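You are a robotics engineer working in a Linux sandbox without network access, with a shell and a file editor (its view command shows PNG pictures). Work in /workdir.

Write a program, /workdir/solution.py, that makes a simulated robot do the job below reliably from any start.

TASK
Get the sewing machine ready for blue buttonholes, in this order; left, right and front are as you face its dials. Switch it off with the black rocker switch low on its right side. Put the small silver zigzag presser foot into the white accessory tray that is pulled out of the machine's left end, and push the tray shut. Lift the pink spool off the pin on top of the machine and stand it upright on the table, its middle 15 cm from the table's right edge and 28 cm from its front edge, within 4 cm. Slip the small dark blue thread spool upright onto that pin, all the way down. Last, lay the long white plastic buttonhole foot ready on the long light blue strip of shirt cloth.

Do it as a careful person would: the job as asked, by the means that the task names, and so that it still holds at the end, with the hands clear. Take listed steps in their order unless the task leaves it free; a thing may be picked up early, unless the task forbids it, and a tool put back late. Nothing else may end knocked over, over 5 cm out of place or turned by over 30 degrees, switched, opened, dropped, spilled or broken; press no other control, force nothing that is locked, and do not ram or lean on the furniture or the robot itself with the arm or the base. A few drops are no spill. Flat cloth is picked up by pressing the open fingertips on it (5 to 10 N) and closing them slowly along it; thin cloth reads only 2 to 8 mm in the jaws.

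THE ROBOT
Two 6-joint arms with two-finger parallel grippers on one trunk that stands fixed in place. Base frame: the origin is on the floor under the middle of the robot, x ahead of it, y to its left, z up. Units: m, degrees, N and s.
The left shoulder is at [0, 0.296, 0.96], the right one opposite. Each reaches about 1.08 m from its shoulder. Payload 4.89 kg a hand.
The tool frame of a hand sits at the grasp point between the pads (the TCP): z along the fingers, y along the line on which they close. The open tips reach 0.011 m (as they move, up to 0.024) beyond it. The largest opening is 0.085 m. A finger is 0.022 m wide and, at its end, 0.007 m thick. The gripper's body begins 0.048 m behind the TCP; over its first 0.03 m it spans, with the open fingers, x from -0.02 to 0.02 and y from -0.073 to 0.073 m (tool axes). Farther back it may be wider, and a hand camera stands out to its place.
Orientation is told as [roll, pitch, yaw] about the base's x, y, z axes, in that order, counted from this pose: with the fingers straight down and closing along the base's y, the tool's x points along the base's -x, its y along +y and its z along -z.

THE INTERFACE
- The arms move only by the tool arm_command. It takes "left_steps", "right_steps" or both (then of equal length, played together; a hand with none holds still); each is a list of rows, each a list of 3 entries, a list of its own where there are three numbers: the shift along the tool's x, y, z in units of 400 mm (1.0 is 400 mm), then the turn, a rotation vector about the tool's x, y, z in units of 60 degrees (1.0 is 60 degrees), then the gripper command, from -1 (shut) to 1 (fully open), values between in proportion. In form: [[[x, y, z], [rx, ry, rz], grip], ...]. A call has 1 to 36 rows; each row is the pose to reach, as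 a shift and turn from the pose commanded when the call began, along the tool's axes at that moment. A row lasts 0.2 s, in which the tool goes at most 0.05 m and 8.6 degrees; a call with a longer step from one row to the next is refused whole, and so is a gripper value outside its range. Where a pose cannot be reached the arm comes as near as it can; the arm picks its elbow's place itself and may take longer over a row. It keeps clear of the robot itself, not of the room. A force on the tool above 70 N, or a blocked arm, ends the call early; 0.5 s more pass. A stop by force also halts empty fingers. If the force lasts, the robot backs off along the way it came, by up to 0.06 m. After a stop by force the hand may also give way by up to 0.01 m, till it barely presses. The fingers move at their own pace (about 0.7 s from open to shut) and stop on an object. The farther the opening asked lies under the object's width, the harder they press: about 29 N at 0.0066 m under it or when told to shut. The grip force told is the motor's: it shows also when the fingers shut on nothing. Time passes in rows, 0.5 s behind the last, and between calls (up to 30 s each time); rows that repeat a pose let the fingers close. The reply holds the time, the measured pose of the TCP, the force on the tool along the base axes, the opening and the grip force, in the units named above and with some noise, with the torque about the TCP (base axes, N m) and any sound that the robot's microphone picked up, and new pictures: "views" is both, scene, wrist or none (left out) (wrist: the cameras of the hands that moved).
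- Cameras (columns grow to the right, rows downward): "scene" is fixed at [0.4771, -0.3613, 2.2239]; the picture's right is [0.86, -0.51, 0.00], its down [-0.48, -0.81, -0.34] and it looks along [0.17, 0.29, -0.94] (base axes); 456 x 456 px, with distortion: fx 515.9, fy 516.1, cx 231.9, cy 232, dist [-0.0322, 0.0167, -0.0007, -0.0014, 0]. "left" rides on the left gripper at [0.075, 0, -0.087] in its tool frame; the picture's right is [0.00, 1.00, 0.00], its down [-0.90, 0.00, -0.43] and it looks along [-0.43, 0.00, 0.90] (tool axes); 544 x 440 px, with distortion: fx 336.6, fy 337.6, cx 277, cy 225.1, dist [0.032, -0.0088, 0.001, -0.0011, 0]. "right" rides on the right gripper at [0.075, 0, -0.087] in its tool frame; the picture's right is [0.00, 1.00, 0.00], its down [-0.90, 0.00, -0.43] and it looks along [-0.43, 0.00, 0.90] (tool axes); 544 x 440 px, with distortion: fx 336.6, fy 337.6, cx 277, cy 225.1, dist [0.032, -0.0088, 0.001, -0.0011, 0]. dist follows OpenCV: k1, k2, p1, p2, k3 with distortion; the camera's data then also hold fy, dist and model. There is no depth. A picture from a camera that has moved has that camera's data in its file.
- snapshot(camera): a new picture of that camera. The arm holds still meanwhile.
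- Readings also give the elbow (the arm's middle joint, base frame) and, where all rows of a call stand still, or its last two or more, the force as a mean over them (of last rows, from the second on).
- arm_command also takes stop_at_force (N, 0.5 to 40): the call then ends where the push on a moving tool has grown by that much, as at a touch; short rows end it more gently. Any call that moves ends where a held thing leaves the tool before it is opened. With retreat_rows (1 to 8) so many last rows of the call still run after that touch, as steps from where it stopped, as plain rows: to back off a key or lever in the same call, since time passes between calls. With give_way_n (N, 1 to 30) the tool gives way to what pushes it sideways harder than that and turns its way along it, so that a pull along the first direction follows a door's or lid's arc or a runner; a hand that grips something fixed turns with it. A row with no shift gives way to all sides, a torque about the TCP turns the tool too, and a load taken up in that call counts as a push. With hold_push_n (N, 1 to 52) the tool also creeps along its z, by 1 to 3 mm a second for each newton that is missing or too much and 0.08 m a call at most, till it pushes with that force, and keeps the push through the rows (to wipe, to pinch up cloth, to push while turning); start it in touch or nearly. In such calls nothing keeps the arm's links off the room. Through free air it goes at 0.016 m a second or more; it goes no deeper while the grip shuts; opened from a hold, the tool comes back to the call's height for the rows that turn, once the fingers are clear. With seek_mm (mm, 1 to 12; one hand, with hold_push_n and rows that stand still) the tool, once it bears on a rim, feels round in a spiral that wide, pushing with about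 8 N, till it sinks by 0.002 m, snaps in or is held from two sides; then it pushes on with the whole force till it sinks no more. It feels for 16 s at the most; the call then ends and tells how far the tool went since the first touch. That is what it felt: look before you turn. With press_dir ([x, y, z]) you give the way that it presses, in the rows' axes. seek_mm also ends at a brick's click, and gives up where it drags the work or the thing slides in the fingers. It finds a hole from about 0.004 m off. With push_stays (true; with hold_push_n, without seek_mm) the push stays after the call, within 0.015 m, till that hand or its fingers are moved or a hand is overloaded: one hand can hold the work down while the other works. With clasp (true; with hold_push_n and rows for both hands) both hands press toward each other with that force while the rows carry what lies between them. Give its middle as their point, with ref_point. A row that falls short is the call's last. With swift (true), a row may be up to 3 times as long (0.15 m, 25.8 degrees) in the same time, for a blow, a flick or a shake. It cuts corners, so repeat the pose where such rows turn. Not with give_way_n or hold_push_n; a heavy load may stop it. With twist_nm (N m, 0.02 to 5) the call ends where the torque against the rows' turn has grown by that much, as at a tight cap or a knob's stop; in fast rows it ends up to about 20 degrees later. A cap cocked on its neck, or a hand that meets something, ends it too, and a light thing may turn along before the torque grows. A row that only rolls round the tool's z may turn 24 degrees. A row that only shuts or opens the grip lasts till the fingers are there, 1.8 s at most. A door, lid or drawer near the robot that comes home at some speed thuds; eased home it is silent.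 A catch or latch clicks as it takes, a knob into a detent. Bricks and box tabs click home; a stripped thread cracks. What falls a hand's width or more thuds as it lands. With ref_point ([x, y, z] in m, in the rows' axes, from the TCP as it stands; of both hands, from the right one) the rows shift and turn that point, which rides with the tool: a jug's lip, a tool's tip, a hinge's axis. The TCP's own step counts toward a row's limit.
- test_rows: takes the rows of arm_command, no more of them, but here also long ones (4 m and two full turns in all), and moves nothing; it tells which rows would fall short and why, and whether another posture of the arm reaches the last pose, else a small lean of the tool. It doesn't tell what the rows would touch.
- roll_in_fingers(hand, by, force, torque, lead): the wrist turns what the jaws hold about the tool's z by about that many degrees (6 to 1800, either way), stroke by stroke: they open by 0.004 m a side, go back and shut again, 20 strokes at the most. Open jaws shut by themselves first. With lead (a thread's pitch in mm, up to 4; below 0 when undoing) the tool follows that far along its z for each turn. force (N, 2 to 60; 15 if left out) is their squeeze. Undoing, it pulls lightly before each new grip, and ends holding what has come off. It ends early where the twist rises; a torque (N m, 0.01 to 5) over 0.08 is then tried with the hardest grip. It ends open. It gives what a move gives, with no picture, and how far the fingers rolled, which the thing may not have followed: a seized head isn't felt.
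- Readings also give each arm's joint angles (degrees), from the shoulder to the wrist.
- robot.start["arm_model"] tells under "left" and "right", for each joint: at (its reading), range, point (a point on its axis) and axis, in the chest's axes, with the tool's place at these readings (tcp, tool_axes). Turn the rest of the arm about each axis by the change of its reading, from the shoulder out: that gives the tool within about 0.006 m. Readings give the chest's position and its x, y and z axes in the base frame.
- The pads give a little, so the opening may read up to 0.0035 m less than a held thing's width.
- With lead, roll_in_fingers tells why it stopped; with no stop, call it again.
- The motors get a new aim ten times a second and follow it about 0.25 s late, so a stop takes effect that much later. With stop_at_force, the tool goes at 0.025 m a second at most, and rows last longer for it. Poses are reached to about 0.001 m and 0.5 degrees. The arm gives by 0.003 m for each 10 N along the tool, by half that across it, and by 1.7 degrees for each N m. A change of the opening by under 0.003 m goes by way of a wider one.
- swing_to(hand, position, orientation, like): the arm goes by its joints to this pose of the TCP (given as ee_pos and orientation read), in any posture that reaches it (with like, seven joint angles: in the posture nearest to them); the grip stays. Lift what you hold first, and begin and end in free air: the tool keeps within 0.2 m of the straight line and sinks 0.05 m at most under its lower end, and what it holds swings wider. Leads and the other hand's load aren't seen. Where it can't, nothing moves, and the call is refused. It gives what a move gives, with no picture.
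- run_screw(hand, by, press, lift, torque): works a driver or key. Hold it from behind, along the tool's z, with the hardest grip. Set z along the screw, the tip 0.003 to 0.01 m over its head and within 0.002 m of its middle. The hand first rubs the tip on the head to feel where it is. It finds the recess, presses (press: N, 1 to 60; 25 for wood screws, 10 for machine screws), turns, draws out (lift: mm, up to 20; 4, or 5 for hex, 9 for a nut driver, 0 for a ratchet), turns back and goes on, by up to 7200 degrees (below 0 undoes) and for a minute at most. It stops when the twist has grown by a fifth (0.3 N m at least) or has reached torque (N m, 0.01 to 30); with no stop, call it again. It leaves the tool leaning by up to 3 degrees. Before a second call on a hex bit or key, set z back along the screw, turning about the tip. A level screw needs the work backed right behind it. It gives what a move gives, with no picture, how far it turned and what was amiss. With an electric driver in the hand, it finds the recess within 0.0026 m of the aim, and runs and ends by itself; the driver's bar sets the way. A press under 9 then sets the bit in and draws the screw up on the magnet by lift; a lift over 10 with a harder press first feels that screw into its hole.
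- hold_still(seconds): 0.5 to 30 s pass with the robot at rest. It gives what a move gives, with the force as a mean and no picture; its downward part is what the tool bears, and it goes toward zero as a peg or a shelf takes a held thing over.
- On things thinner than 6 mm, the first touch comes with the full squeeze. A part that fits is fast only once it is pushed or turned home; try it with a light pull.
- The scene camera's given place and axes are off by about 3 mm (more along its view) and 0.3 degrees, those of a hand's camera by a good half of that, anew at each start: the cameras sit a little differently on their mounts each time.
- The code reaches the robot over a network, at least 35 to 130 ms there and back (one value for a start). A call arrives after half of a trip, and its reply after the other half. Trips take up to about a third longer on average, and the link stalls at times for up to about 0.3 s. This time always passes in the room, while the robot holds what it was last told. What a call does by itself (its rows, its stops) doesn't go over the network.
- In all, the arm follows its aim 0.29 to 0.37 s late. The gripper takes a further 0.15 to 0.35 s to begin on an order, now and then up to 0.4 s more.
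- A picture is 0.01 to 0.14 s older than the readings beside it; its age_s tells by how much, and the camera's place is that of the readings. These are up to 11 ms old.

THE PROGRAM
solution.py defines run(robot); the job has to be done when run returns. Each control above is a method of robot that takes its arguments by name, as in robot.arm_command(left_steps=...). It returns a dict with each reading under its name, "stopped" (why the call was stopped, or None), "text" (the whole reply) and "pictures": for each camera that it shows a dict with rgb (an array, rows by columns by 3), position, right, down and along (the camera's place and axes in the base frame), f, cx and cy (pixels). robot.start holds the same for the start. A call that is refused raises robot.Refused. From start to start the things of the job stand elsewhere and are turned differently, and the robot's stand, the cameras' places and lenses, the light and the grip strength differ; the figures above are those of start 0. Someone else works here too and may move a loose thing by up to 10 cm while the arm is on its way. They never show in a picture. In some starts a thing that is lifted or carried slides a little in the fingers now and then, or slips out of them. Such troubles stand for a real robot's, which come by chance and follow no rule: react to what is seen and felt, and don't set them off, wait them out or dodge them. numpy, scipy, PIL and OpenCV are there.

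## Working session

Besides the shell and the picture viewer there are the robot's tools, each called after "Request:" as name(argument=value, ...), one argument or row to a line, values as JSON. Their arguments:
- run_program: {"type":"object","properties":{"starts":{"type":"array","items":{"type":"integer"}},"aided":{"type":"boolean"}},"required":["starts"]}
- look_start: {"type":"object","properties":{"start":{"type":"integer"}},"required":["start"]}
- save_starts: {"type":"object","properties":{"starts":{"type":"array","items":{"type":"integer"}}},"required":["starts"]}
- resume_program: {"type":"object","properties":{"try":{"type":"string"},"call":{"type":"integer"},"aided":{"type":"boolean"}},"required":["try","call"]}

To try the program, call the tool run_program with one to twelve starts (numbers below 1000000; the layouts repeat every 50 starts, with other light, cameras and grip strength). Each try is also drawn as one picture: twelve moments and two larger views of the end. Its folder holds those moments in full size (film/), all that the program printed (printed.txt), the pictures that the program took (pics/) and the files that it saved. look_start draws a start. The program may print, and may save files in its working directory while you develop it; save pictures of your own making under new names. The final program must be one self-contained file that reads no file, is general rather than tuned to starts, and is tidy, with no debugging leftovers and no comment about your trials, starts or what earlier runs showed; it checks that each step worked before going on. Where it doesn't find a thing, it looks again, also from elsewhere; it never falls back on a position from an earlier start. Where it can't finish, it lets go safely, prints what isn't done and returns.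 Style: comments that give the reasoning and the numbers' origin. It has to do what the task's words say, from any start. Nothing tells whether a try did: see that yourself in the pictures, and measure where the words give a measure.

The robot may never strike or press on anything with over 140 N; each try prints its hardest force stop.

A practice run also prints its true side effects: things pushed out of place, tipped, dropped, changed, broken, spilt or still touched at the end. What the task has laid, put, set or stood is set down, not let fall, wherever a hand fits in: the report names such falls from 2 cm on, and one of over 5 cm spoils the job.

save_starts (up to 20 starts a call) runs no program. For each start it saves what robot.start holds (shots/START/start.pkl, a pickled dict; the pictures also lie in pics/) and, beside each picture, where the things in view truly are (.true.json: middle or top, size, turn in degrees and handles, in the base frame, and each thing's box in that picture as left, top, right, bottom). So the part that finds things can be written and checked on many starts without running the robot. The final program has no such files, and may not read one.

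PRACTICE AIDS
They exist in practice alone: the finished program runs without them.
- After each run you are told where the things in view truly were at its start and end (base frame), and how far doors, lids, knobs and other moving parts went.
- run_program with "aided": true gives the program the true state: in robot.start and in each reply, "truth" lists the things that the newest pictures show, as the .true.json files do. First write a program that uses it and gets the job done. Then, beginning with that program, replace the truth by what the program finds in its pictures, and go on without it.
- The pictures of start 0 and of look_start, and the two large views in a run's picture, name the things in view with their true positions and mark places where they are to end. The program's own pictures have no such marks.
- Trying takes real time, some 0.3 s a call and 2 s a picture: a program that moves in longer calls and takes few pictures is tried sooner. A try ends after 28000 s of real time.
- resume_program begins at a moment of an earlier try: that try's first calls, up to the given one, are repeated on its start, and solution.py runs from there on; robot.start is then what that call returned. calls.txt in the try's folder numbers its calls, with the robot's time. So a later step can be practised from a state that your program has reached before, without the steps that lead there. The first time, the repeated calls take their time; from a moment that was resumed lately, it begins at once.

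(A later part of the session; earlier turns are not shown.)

```bash
cd /workdir; cat src/44_spools.py; sed -n '/^def tip_length/,/^class Arm/p' src/20_arm.py
```

```text
# ---------------------------------------------------------------------------------------------
# Seeing a spool
# ---------------------------------------------------------------------------------------------
# A spool's frame lies in the middle of its underside, with z along its axis.

PINK, BLUE = "pink spool", "blue spool"
THREAD_RADIUS = {PINK: 0.0138, BLUE: 0.0124}


def spool_balls(spool):
    centres = np.vstack([rim(0.0075, z, range(0, 360, 60))[:, 0] for z in (0.007, 0.02, 0.034, 0.047)])
    return np.c_[spool(centres), np.full(len(centres), 0.009)]


def thread_tint(picture, name):
    """A channel that is high on this spool's thread and about zero on white and grey."""
    return picture.ratio(0, 1) if name == PINK else picture.ratio(2, 0)


def flange_edges(facing):
    """The top flange and its hole. Of the flange's rim the upper edge shows on the far side, and
    the lower one on the side `facing` the camera."""
    angles = np.arange(0, 360, 10)
    flange = rim(SPOOL_RADIUS, SPOOL_HEIGHT - FLANGE / 2, angles)
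    flange[..., 2] -= 0.3 * FLANGE * np.cos(np.radians(angles - facing))[:, None]
    return np.vstack([flange, rim(HOLE_RADIUS, SPOOL_HEIGHT, angles[::2], False)])


def fit_flange(picture, guess, spread, reaches=(4, 2)):
    """A spool's frame from its top flange alone; it keeps the axis of `guess`. None if none is there."""
    edges = guess(flange_edges(azimuth_of(guess.local(picture.camera.p))))
    edges = edges[picture.shows(edges[:, 0])]
    if len(edges) < 36:
        return None
    fit = fit_outline([(picture.shade, 0.5, lambda shift: picture.pixels(edges + shift))], np.zeros(3), spread, reaches)
    return guess.shifted(fit.values) if fit.support > 0.55 else None


def seek_flange(picture, guess, within):
    """A spool's frame, where its top may lie some way to the side of the guess."""
    edges = guess(flange_edges(azimuth_of(guess.local(picture.camera.p))))
    steps = np.arange(-within, within + 1e-6, 0.0007)
    shifts = grid(steps, steps).reshape(-1, 3) @ guess.R.T
    shift = max(shifts, key=lambda s: step_across(picture.shade, picture.pixels(edges + s), 2.5).clip(max=3).sum())
    return fit_flange(picture, guess.shifted(shift), [0.004] * 3, (8, 4, 2))


def fit_held_spool(picture, guess, name):
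    """The frame of a spool between the fingers, where it may have slid and turned; or None.

    The flange gives the top. The place where the thread ends on the lower flange gives the axis."""
    guess = seek_flange(picture, guess, 0.012)
    if guess is None:
        return None
    facing = azimuth_of(guess.local(picture.camera.p))
    flange, thread = flange_edges(facing), rim(THREAD_RADIUS[name], FLANGE, facing + np.linspace(-55, 55, 23))
    tint, top = thread_tint(picture, name), SPOOL_HEIGHT * UP

    def frame(values):
        axes = guess.R @ spin([*values[3:], 0])
        return Pose(guess(top) + values[:3] - axes @ top, axes)

    across = heading(facing + 90)[:2]
    start = max((np.r_[0, 0, 0, angle * across] for angle in np.arange(-20, 20.1, 0.5)),
                key=lambda values: np.median(step_across(tint, picture.pixels(frame(values)(thread)), 2.5)))
    fit = fit_outline([(picture.shade, 0.5, lambda values: picture.pixels(frame(values)(flange))),
                       (tint, 0.08, lambda values: picture.pixels(frame(values)(thread)))],
                      start, [0.003, 0.003, 0.003, 5, 5], [6, 3, 2])
    return frame(fit.values) if fit.support > 0.55 else None


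def lying(middle):
    """The frame of a spool that lies along the x of the level frame `middle`, with its own x down."""
    return middle @ Pose(vec(-SPOOL_HEIGHT / 2, 0, SPOOL_RADIUS), turn("y", 90))


def end_for_end(spool):
    return spool @ Pose(SPOOL_HEIGHT * UP, turn("x", 180))


def ground_under(spool):
    return PIN_SEAT_Z if spool.p[2] > TRAY_TOP_Z else TABLE_Z


def fit_lying_spool(picture, guess, name):
    """A lying spool's frame from the outline of its thread, close to a guess; or None."""
    middle = level_pose(*guess(SPOOL_MIDDLE)[:2], ground_under(guess), azimuth_of(guess.R[:, 2]))
    eye, radius = lying(middle).local(picture.camera.p), THREAD_RADIUS[name]
    facing = azimuth_of(eye)
    away = np.clip(0.007 * (SPOOL_HEIGHT / 2 - eye[2]) / np.hypot(*eye[:2]), -0.01, 0.01)   # from the nearer flange
    sides = np.vstack([edge(radius * out + (0.012 + max(away, 0)) * UP, radius * out + (0.042 + min(away, 0)) * UP, -out, 12)
                       for out in (heading(facing - 88), heading(facing + 88))])
    ends = []
    for z, inward in ((0.003, 1), (SPOOL_HEIGHT - 0.003, -1)):
        # Seen from beyond an end, that flange's rim hides the last of the thread.
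        ends.append(rim(SPOOL_RADIUS if inward * (eye[2] - z) < 0 else radius, z, facing + np.linspace(-45, 45, 10)))
        ends[-1][:, 2] = ends[-1][:, 0] + 1e-4 * inward * UP

    def frame(values):
        return lying(middle @ level_pose(values[0], values[1], 0, values[2]))

    def outline(values):
        """The colour bleeds over its edge on dark ground and falls short of it on white, so the size is fitted too."""
        size = 1 + values[[3, 3, 4]]
        return picture.pixels(frame(values)((np.vstack([sides] + ends) - SPOOL_MIDDLE) * size + SPOOL_MIDDLE))

    fit = fit_outline([(thread_tint(picture, name), 0.08, outline)], np.zeros(5), [0.005, 0.003, 5, 0.06, 0.02], [10, 5, 3], 1.5)
    return frame(fit.values) if fit.support > 0.7 else None


def label_contrast(picture, spool):
    """How much darker than their ground the marks on the spool's top end are; None if that does not show."""
    spool = seek_flange(picture, spool, 0.003)
    if spool is None:
        return None
    face = [rim(radius, SPOOL_HEIGHT, range(0, 360, 5))[:, 0] for radius in np.arange(0.0065, 0.0116, 0.001)]
    greys = sample(picture.grey, picture.pixels(spool(face)))
    # A line of print spans 70 degrees at most; shading is wider.
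    return np.percentile(1 - greys / grey_closing(greys, size=(1, 15), mode="wrap"), 95)


def spool_name(picture, spool):
    """Which spool this is, by the thread on its side against its white flange; None if that does not show."""
    facing = azimuth_of(spool.local(picture.camera.p))
    side = picture.pixels(spool([rim(0.012, z, facing + vec(-30, 0, 30))[:, 0] for z in np.arange(0.005, 0.04, 0.005)]))
    white = picture.pixels(spool(rim(0.009, SPOOL_HEIGHT, range(0, 360, 20))[:, 0]))
    # The pink reads about 0.8 over the white and the blue 0.7; wood stays under 0.25.
    for name in THREAD_RADIUS:
        tint = thread_tint(picture, name)
        if np.percentile(sample(tint, side), 75) - np.median(sample(tint, white)) > 0.38:
            return name
    return None




def find_on_machine(picture, machine, name):
    """The frame of a spool that stands or lies on the machine's top; or None."""
    tint = thread_tint(picture, name)
    top = machine(grid(np.arange(*TOP_X, 0.001), np.arange(*TOP_Y, 0.001), PIN_SEAT_Z))
    # As it would look from straight above if all were as high as a lying spool's axis, one pixel a millimetre.
    thread = sample(tint, picture.pixels(top + SPOOL_RADIUS * UP)) - np.median(sample(tint, picture.pixels(top))) > 0.38
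    count, labels = cv2.connectedComponents(cv2.morphologyEx(np.uint8(thread), cv2.MORPH_OPEN, disc(4)))
    for patch in (top[labels == label] for label in range(1, count)):
        # The thread of an upright spool seems to stretch away from the camera, beginning at its foot.
        away = unit((patch.mean(axis=0) - picture.camera.p) * [1, 1, 0])
        foot = patch[patch @ away < np.min(patch @ away) + 0.01].mean(axis=0)
        spool = seek_flange(picture, Pose(foot + 0.022 * away, machine.R), 0.016)
        spool = spool and fit_flange(picture, spool.raised(PIN_SEAT_Z - spool.p[2]), [0.003, 0.003, 1e-5])
        if spool is not None and spool_name(picture, spool) == name:
            return spool
        # Of a lying one, the nearer flange may hide so much that the patch is hardly longer than wide.
        centre, _, angle = cv2.minAreaRect(np.float32(1000 * patch[:, :2]))
        for nearer, yaw in itertools.product((0.003, 0.009), (0, 90, 45, 135)):
            guess = level_pose(*vec(*centre) / 1000, PIN_SEAT_Z, angle + yaw).shifted(-nearer * away)
            spool = fit_lying_spool(picture, lying(guess), name)
            if spool is not None:
                return spool
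    return None
def tip_length(opening):
    """How far the fingertips reach beyond the TCP. They swing on links of 57.5 mm, which gives
    the 11 mm (open) and 24 mm (shut) of the robot's data."""
    return math.sqrt(0.0575 ** 2 - (opening / 2 - 0.0057) ** 2) - 0.033


def gripper_balls(opening):
    """Balls (x, y, z, radius; tool frame) that cover the hand: first the pads, then the rest."""
    tip, half = tip_length(opening), opening / 2
    pads = [(x, side * (half + 0.004), tip - back, 0.004)
            for side in (-1, 1) for x in (-0.007, 0.007) for back in (0.004, 0.016, 0.03)]
    rest = [(0, 0, -0.11, 0.04), (-0.04, 0, -0.115, 0.022), (0.08, 0, -0.095, 0.026), (0.055, 0, -0.12, 0.015)]
    for side in (-1, 1):
        rest += [(0, side * 0.058, -0.072, 0.016), (0, side * 0.018, -0.085, 0.028)]
        for x in (-1, 1):
            rest += [(x * 0.013, side * (half + 0.0075), tip - 0.0445, 0.0065),
                     (x * 0.013, side * (half / 2 + 0.01), tip / 2 - 0.06, 0.0065),
                     (x * 0.008, side * (half + 0.0255), tip - 0.051, 0.0065)]
    return np.array(pads), np.array(rest)


class Arm:
```

```bash
cd /workdir; cp -r src src_bak_0510; cat src/10_picture.py; sed -n '1,8p;/^class Arm/,$p' src/20_arm.py; sed -n '1,79p;120,140p' src/40_machine.py
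```

```text
# ---------------------------------------------------------------------------------------------
# Pictures, and fitting the outline of a known thing to them
# ---------------------------------------------------------------------------------------------

class Picture:
    """A picture with its camera's pose (x right, y down, z along the view)."""

    def __init__(self, data, mount_error=None):
        self.rgb = np.asarray(data["rgb"], np.float32)
        axes = np.column_stack([data["right"], data["down"], data["along"]])
        self.camera = Pose(np.array(data["position"], float), Rotation.from_matrix(axes).as_matrix())
        self.mount_error = mount_error or Pose(np.zeros(3), np.eye(3))
        self.camera = self.camera @ self.mount_error
        self.focal = vec(data["f"], data.get("fy", data["f"]))
        self.centre = vec(data["cx"], data["cy"])
        self.distortion = np.array(data.get("dist", np.zeros(5)), float)
        self.size = vec(*self.rgb.shape[1::-1])
        self.grey = self.rgb.mean(axis=2)
        self.shade = np.sqrt(self.grey)   # the grain is about even in this, and dark edges count more
        self.free = np.ones(self.grey.shape, np.uint8)   # 0 where the own hand is in the way

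    def pixels(self, points, camera=None):
        """Where points of the base frame show."""
        seen = (camera or self.camera).local(points)
        depth = np.maximum(seen[..., 2], 1e-3)
        # The distortion's polynomial folds back far outside the picture, hence the clipping.
        x, y = np.clip(seen[..., 0] / depth, -1.5, 1.5), np.clip(seen[..., 1] / depth, -1.5, 1.5)
        k1, k2, p1, p2, k3 = self.distortion
        r2 = x * x + y * y
        radial = 1 + r2 * (k1 + r2 * (k2 + r2 * k3))
        bent = np.stack([x * radial + 2 * p1 * x * y + p2 * (r2 + 2 * x * x),
                         y * radial + 2 * p2 * x * y + p1 * (r2 + 2 * y * y)], axis=-1)
        return bent * self.focal + self.centre

    def rays(self, pixels):
        pixels = np.asarray(pixels, float)
        flat = cv2.undistortPoints(((pixels - self.centre) / self.focal).reshape(-1, 1, 2),
                                   np.eye(3), self.distortion).reshape(pixels.shape)
        return np.concatenate([flat, np.ones_like(flat[..., :1])], axis=-1) @ self.camera.R.T

    def on_plane(self, pixels, point, normal=UP):
        """Where the pixels' rays meet the plane through `point`."""
        rays = self.rays(pixels)
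        return self.camera.p + rays * ((point - self.camera.p) @ normal / (rays @ normal))[..., None]

    def hide(self, points, camera=None):
        """Mark the hull of these points as not showing what lies behind them."""
        cv2.fillConvexPoly(self.free, cv2.convexHull(np.int32(self.pixels(points, camera)).reshape(-1, 2)), 0)

    def shows(self, points, camera=None):
        return nearest(self.free, self.pixels(points, camera)) > 0

    def ratio(self, a, b):
        """The logarithm of the ratio of two colour channels (0 red, 1 green, 2 blue). It does not
        change with the brightness, and a colour cast only shifts it."""
        smooth = cv2.GaussianBlur(self.rgb, (0, 0), 0.8) + 6   # the 6 quiets the grain in black
        return np.log(smooth[..., a] / smooth[..., b])

    def purple(self):
        """The panel reads about 0.5 in red and 0.1 in blue over green; wood is as red but lacks the
        blue, and the machine's white stays under 0.2 in both."""
        red, blue = self.ratio(0, 1), self.ratio(2, 1)
        return (red + blue > 0.3) & (red > 0.15) & (blue > -0.12)


def nearest(channel, pixels):
    """The channel's values at these pixels; 0 outside the picture."""
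    column, row = np.rint(pixels[..., 0]).astype(int), np.rint(pixels[..., 1]).astype(int)
    inside = (column >= 0) & (column < channel.shape[1]) & (row >= 0) & (row < channel.shape[0])
    return channel[row * inside, column * inside] * inside


def sample(channel, pixels):
    return map_coordinates(channel, [pixels[..., 1], pixels[..., 0]], order=1, mode="nearest")


def disc(radius):
    return cv2.getStructuringElement(cv2.MORPH_ELLIPSE, (2 * radius + 1,) * 2)


def edge(a, b, bright, count):
    """Samples of the straight edge from a to b. Each is three points: one on the edge, one just
    farther along it and one just beside it, in the direction `bright`."""
    a, b = np.array(a, float), np.array(b, float)
    at = a + np.linspace(0, 1, count)[:, None] * (b - a)
    return np.stack([at, at + 1e-4 * unit(b - a), at + 1e-4 * unit(np.array(bright, float))], axis=1)


def rim(radius, z, angles, bright_inside=True):
    """Samples of a level circle round the z axis, in the form that `edge` gives."""
    angles = np.radians(angles)
    out = np.stack([np.cos(angles), np.sin(angles), np.zeros_like(angles)], axis=1)
    at = radius * out + z * UP
    return np.stack([at, at + 1e-4 * np.cross(UP, out), at + (-1e-4 if bright_inside else 1e-4) * out], axis=1)


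def directions(samples):
    """The places of projected edge samples, and unit vectors along them and to their bright side."""
    at = samples[:, 0]
    along = unit(samples[:, 1] - at + 1e-12)
    normal = along[:, ::-1] * [1, -1]
    return at, along, normal * np.sign(np.sum(normal * (samples[:, 2] - at), axis=1))[:, None]


def step_across(channel, samples, width):
    """How much brighter it is `width` pixels to the bright side of each sample than to the other."""
    at, _, normal = directions(samples)
    return sample(channel, at + width * normal) - sample(channel, at - width * normal)


def find_edges(channel, samples, reach, contrast):
    """Search `reach` pixels to both sides of each projected sample for the steepest rise toward
    its bright side. Gives the places, the normals and which samples showed a rise of `contrast`."""
    at, along, normal = directions(samples)
    offsets = np.arange(-reach - 2, reach + 2.1, 0.5)
    line = at[:, None] + offsets[:, None] * normal[:, None]
    profile = np.mean([sample(channel, line + k * along[:, None]) for k in (-1, 0, 1)], axis=0)
    # With this smoothing a sharp step of height h gives a slope of about h / 4 a sample.
    rise = 4 * gaussian_filter1d(profile, 1.3, axis=1, order=1)[:, 3:-3]
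    rows, peak = np.arange(len(at)), np.argmax(rise[:, 1:-1], axis=1) + 1
    before, top, after = rise[rows, peak - 1], rise[rows, peak], rise[rows, peak + 1]
    shift = 0.5 * (before - after) / np.minimum(before - 2 * top + after, -1e-9)
    place = at + (offsets[peak + 3] + 0.5 * np.clip(shift, -1, 1))[:, None] * normal
    inside = np.all((place >= 2) & (place <= vec(*channel.shape[::-1]) - 3), axis=1)
    return place, normal, inside & (top >= np.maximum(before, after)) & (top > contrast)


Fit = namedtuple("Fit", "values support")


def fit_outline(views, start, spread, reaches, tolerance=1.0):
    """Move an outline till it lies on the pictures' edges.

    views:   (channel, contrast, function from the parameters to projected edge samples)
    spread:  how far each parameter is expected to be off; it holds those that the edges don't fix
    reaches: search widths in pixels, coarse to fine
    Gives the parameters and the share of the samples that end within `tolerance` of an edge."""
    start, spread = np.array(start, float), np.array(spread, float)
    steps = np.zeros(len(start))
    for reach in reaches:
        found = [find_edges(channel, outline(start + steps * spread), reach, contrast)
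                 for channel, contrast, outline in views]

        def misses(trial):
            return np.concatenate([np.sum((outline(start + trial * spread)[:, 0] - place) * normal, axis=1)[seen]
                                   for (_, _, outline), (place, normal, seen) in zip(views, found)])

        # Cauchy's loss lets edges of other things, which some samples catch, count for little.
        steps = least_squares(lambda trial: np.r_[misses(trial), 0.3 * trial], steps,
                              loss="cauchy", f_scale=max(0.4, reach / 5), max_nfev=30).x
    total = sum(len(seen) for _, _, seen in found)
    return Fit(start + steps * spread, np.sum(np.abs(misses(steps)) < tolerance) / total)


# ---------------------------------------------------------------------------------------------
# The arms: reach, and clearance from the room
# ---------------------------------------------------------------------------------------------

WIDEST = 0.085
FINGER_HALF_WIDTH = 0.011
FINGER_THICKNESS = 0.0075
MIRROR = np.diag([1.0, -1.0, 1.0])
class Arm:
    """Closed-form kinematics of one arm, with the elbow up and the wrist as at the start.

    The lengths come from robot.start["arm_model"]. The left arm is the right one's mirror image."""

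    def __init__(self, start, side):
        model = start["arm_model"][side]
        joints = [0, 1, 3, 4, 5, 6]   # the third of the seven readings is not a joint
        self.mirror = MIRROR if side == "left" else np.eye(3)
        points = (np.array(model["point"])[joints] + start["chest position"]) @ self.mirror
        tcp = (np.array(model["tcp"]) + start["chest position"]) @ self.mirror
        across = heading(model["at"][0] + 90)
        self.shoulder = points[0]
        self.limits = np.array(model["range"], float)[joints]
        self.limits[4, 1] = 125   # bent farther, the wrist swings the open fingers close under the forearm

        def in_plane(v):
            return np.linalg.norm(v - (v @ across) * across)

        self.upper, self.fore = in_plane(points[2] - points[1]), in_plane(points[3] - points[2])
        self.offset = (points[4] - points[0]) @ across
        tool_z = np.array(model["tool_axes"][2]) @ self.mirror
        self.hand = (tcp - points[4]) @ tool_z
        self.link = np.linalg.norm(tcp - self.hand * tool_z - points[4])

    def joints(self, pose, spare=0.006):
        """The joint angles for a pose, or None. `spare` of the stretch is kept, as the model is
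        good to 6 mm only."""
        axes = self.mirror @ pose.R @ self.mirror
        tool_x, tool_z = axes[:, 0], axes[:, 2]
        wrist = pose.p @ self.mirror - self.hand * tool_z - self.shoulder
        far = math.hypot(wrist[0], wrist[1])
        if far < self.offset + 0.1:
            return None
        pan = azimuth_of(wrist) - math.degrees(math.asin(self.offset / far))
        out, across = heading(pan), heading(pan + 90)
        z_out, z_across, z_up = tool_z @ out, tool_z @ across, tool_z[2]
        level = math.hypot(z_out, z_up)
        if level < 0.26:   # within 15 degrees of the wrist's dead point
            return None
        link_out, link_up = -z_up / level, z_out / level
        a, b = wrist @ out - self.link * link_out, wrist[2] - self.link * link_up
        stretch = math.hypot(a, b)
        if not 0.2 < stretch < self.upper + self.fore - spare:
            return None
        elbow = math.acos((stretch ** 2 - self.upper ** 2 - self.fore ** 2) / (2 * self.upper * self.fore))
        lift = math.atan2(a, b) - math.atan2(self.fore * math.sin(elbow), self.upper + self.fore * math.cos(elbow))
        back = -(link_out * out + link_up * UP)
        roll = math.atan2(-(back @ axes[:, 1]), back @ tool_x)
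        angles = np.degrees([math.radians(pan), lift, elbow, lift + elbow + math.atan2(link_up, link_out),
                             math.acos(z_across), roll])
        within = (angles > self.limits[:, 0] + 2) & (angles < self.limits[:, 1] - 2)
        return angles if within.all() else None

    def chain(self, angles):
        """The tool's pose and balls (x, y, z, radius) along the links, for these joint angles."""
        pan, lift, elbow, pitch, bend, roll = angles
        out, across = heading(pan), heading(pan + 90)

        def leaning(angle):
            return math.sin(math.radians(angle)) * out + math.cos(math.radians(angle)) * UP

        at_elbow = self.shoulder + self.upper * leaning(lift)
        at_pitch = at_elbow + self.fore * leaning(lift + elbow)
        link = leaning(lift + elbow - pitch + 90)
        at_bend = at_pitch + self.offset * across
        at_roll = at_bend + self.link * link
        tool_z = math.cos(math.radians(bend)) * across + math.sin(math.radians(bend)) * leaning(lift + elbow - pitch + 180)
        tool_x = -math.cos(math.radians(roll)) * link - math.sin(math.radians(roll)) * np.cross(tool_z, link)
        axes = np.column_stack([tool_x, np.cross(tool_z, tool_x), tool_z])
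        inner = self.offset * across
        tubes = [(self.shoulder + inner, at_elbow + inner, 0.065, 5), (at_elbow, at_pitch, 0.05, 6),
                 (at_pitch - 0.02 * across, at_bend, 0.045, 4), (at_bend - 0.02 * link, at_roll, 0.045, 4),
                 (at_roll - 0.02 * tool_z, at_roll + 0.1 * tool_z, 0.042, 4)]
        balls = np.vstack([np.c_[np.linspace(a, b, n) @ self.mirror, np.full(n, r)] for a, b, r, n in tubes])
        return Pose((at_roll + self.hand * tool_z) @ self.mirror, self.mirror @ axes @ self.mirror), balls


def box_gaps(balls, boxes, frame):
    """The gap of each ball to each box (rows of x, y and z limits in `frame`)."""
    centres = frame.local(balls[:, :3])[:, None]
    outside = np.maximum(boxes[:, 0::2] - centres, centres - boxes[:, 1::2])
    return np.linalg.norm(np.maximum(outside, 0), axis=2) + np.minimum(outside.max(axis=2), 0) - balls[:, 3:]


def ball_gaps(balls, others):
    return np.linalg.norm(balls[:, None, :3] - others[:, :3], axis=2) - balls[:, 3:] - others[:, 3]


# ---------------------------------------------------------------------------------------------
# Seeing the hand camera's mount, the machine and the table
# ---------------------------------------------------------------------------------------------

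def finger_edges():
    """Edges of the wide open fingers in the tool's frame, measured in the hand cameras' pictures."""
    edges = []
    for s in (-1, 1):
        edges += [edge((-0.011, s * 0.04274, -0.025), (-0.011, s * 0.04274, 0.004), (0, -s, 0), 10),
                  edge((-0.011, s * 0.0435, -0.0262), (-0.011, s * 0.0455, -0.0262), (0, 0, -1), 4),
                  edge((0.011, s * 0.0447, -0.0264), (0.011, s * 0.0477, -0.0264), (0, 0, 1), 4),
                  edge((0.011, s * 0.0441, -0.025), (0.011, s * 0.0441, 0.004), (0, s, 0), 10),
                  edge((0.011, s * 0.04926, -0.025), (0.011, s * 0.04926, -0.001), (0, -s, 0), 10),
                  edge((-0.006, s * 0.0427, 0.011), (0.005, s * 0.0427, 0.011), (0, -s, 0), 6),
                  edge((0.009, s * 0.0433, 0.0104), (0.009, s * 0.0445, 0.0104), (0, 0, 1), 4)]
    return np.concatenate(edges)


def find_mount_error(picture):
    """How the camera sits off its given place (by up to 4 mm), told by where the open fingers show."""
    edges = finger_edges()

    def error(values):
        return Pose(values[:3], spin(values[3:]))

    def outline(values):
        return picture.pixels(edges, CAMERA_MOUNT @ error(values))

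    # The fingers are about 0.1 m from the camera, where 4 mm make 14 pixels.
    shifts = [vec(x, y, 0, 0, 0, 0) for x, y in itertools.product(np.arange(-0.0048, 0.005, 0.0006), repeat=2)]
    start = max(shifts, key=lambda values: step_across(picture.shade, outline(values), 1.5).clip(max=2).sum())
    fit = fit_outline([(picture.shade, 0.5, outline)], start, [0.001, 0.001, 0.002, 0.15, 0.15, 0.15], [5, 3, 2], 0.6)
    return error(fit.values) if fit.support > 0.6 else None


# The outline of the purple L round the dials, in the machine's frame.
PANEL_X = -0.081
PANEL_EDGES = np.concatenate([
    edge((PANEL_X, 0.115, 1.0395), (PANEL_X, -0.05, 1.0395), (0, 0, 1), 24),
    edge((PANEL_X, 0.1235, 0.985), (PANEL_X, 0.1235, 1.031), (0, 1, 0), 10),
    edge((PANEL_X, 0.115, 0.9755), (PANEL_X, 0.032, 0.9755), (0, 0, -1), 12),
    edge((PANEL_X, 0.0174, 0.897), (PANEL_X, 0.0174, 0.962), (0, 1, 0), 12),
    edge((PANEL_X, 0.009, 0.8876), (PANEL_X, -0.05, 0.8876), (0, 0, -1), 10),
    edge((PANEL_X, -0.0585, 0.897), (PANEL_X, -0.0585, 1.031), (0, -1, 0), 22)])


def find_machine(pictures):
    """The machine's frame, from pictures that show its front."""
    # Search all that the arms could reach for purple just inside the L and white just outside it.
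    # The white dials and lettering inside begin 6 mm from its edge.
    at, outward = PANEL_EDGES[::2, 0], unit(PANEL_EDGES[::2, 2] - PANEL_EDGES[::2, 0])
    probes = np.stack([at - 0.003 * outward, at + 0.01 * outward])
    places = np.array(list(itertools.product(np.arange(0.55, 1.2, 0.006), np.arange(-0.5, 0.5, 0.006), [0])))
    purples = [cv2.GaussianBlur(picture.purple().astype(np.float32), (0, 0), 1.5) for picture in pictures]
    best = (0, None)
    for yaw in range(-24, 25, 8):
        points = places[:, None, None] + probes @ turn("z", yaw).T
        score = 0
        for picture, purple in zip(pictures, purples):
            found = nearest(purple, picture.pixels(points)).mean(axis=2)
            score = score + found[:, 0] - found[:, 1]
        if score.max() > best[0]:
            best = (score.max(), level_pose(*places[score.argmax()], yaw))
    return fit_machine(pictures, best[1], [8, 5, 3, 2]) if best[0] > 0.25 else None


def fit_machine(pictures, guess, reaches):
    def frame(values):
        return level_pose(values[0], values[1], 0, values[2])

    views = []
    for picture in pictures:
        shown = PANEL_EDGES[picture.shows(guess(PANEL_EDGES[:, 0]))]
        if len(shown):
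            views.append((picture.shade, 0.8, lambda values, p=picture, e=shown: p.pixels(frame(values)(e))))
    fit = fit_outline(views, [*guess.p[:2], guess.yaw], [0.01, 0.01, 5], reaches)
    return frame(fit.values) if fit.support > 0.6 else None


                steps.append(np.abs(np.ma.median(step, axis=1).filled(0)) * (step.count(axis=1) >= 18))
            second = np.sort(steps, axis=0)[-2]
            if second.max() > best[0]:
                best = (second.max(), frame.R[:, axis], frame(offsets[second.argmax() + 2] * np.eye(3)[axis]))
        return best

    # The machine stands at the table's back and near its right end. The robot's own plate is about
    # as high as the table, so the search begins 4 cm ahead of that.
    nearest_x = max(-0.7, ROBOT_BOXES[0, 1] + 0.04 - machine.p[0])
    front = strongest(0, np.arange(nearest_x, -0.25, 0.001), np.arange(-0.05, 0.5, 0.01))
    right = strongest(1, np.arange(-0.3, 0.0, 0.001), np.arange(-0.45, -0.1, 0.01))
    if min(front[0], right[0]) < 0.3:
        return None
    x, y = np.linalg.solve([front[1][:2], right[1][:2]], [front[1] @ front[2], right[1] @ right[2]])
    return level_pose(x, y, 0, azimuth_of(front[1]))
```

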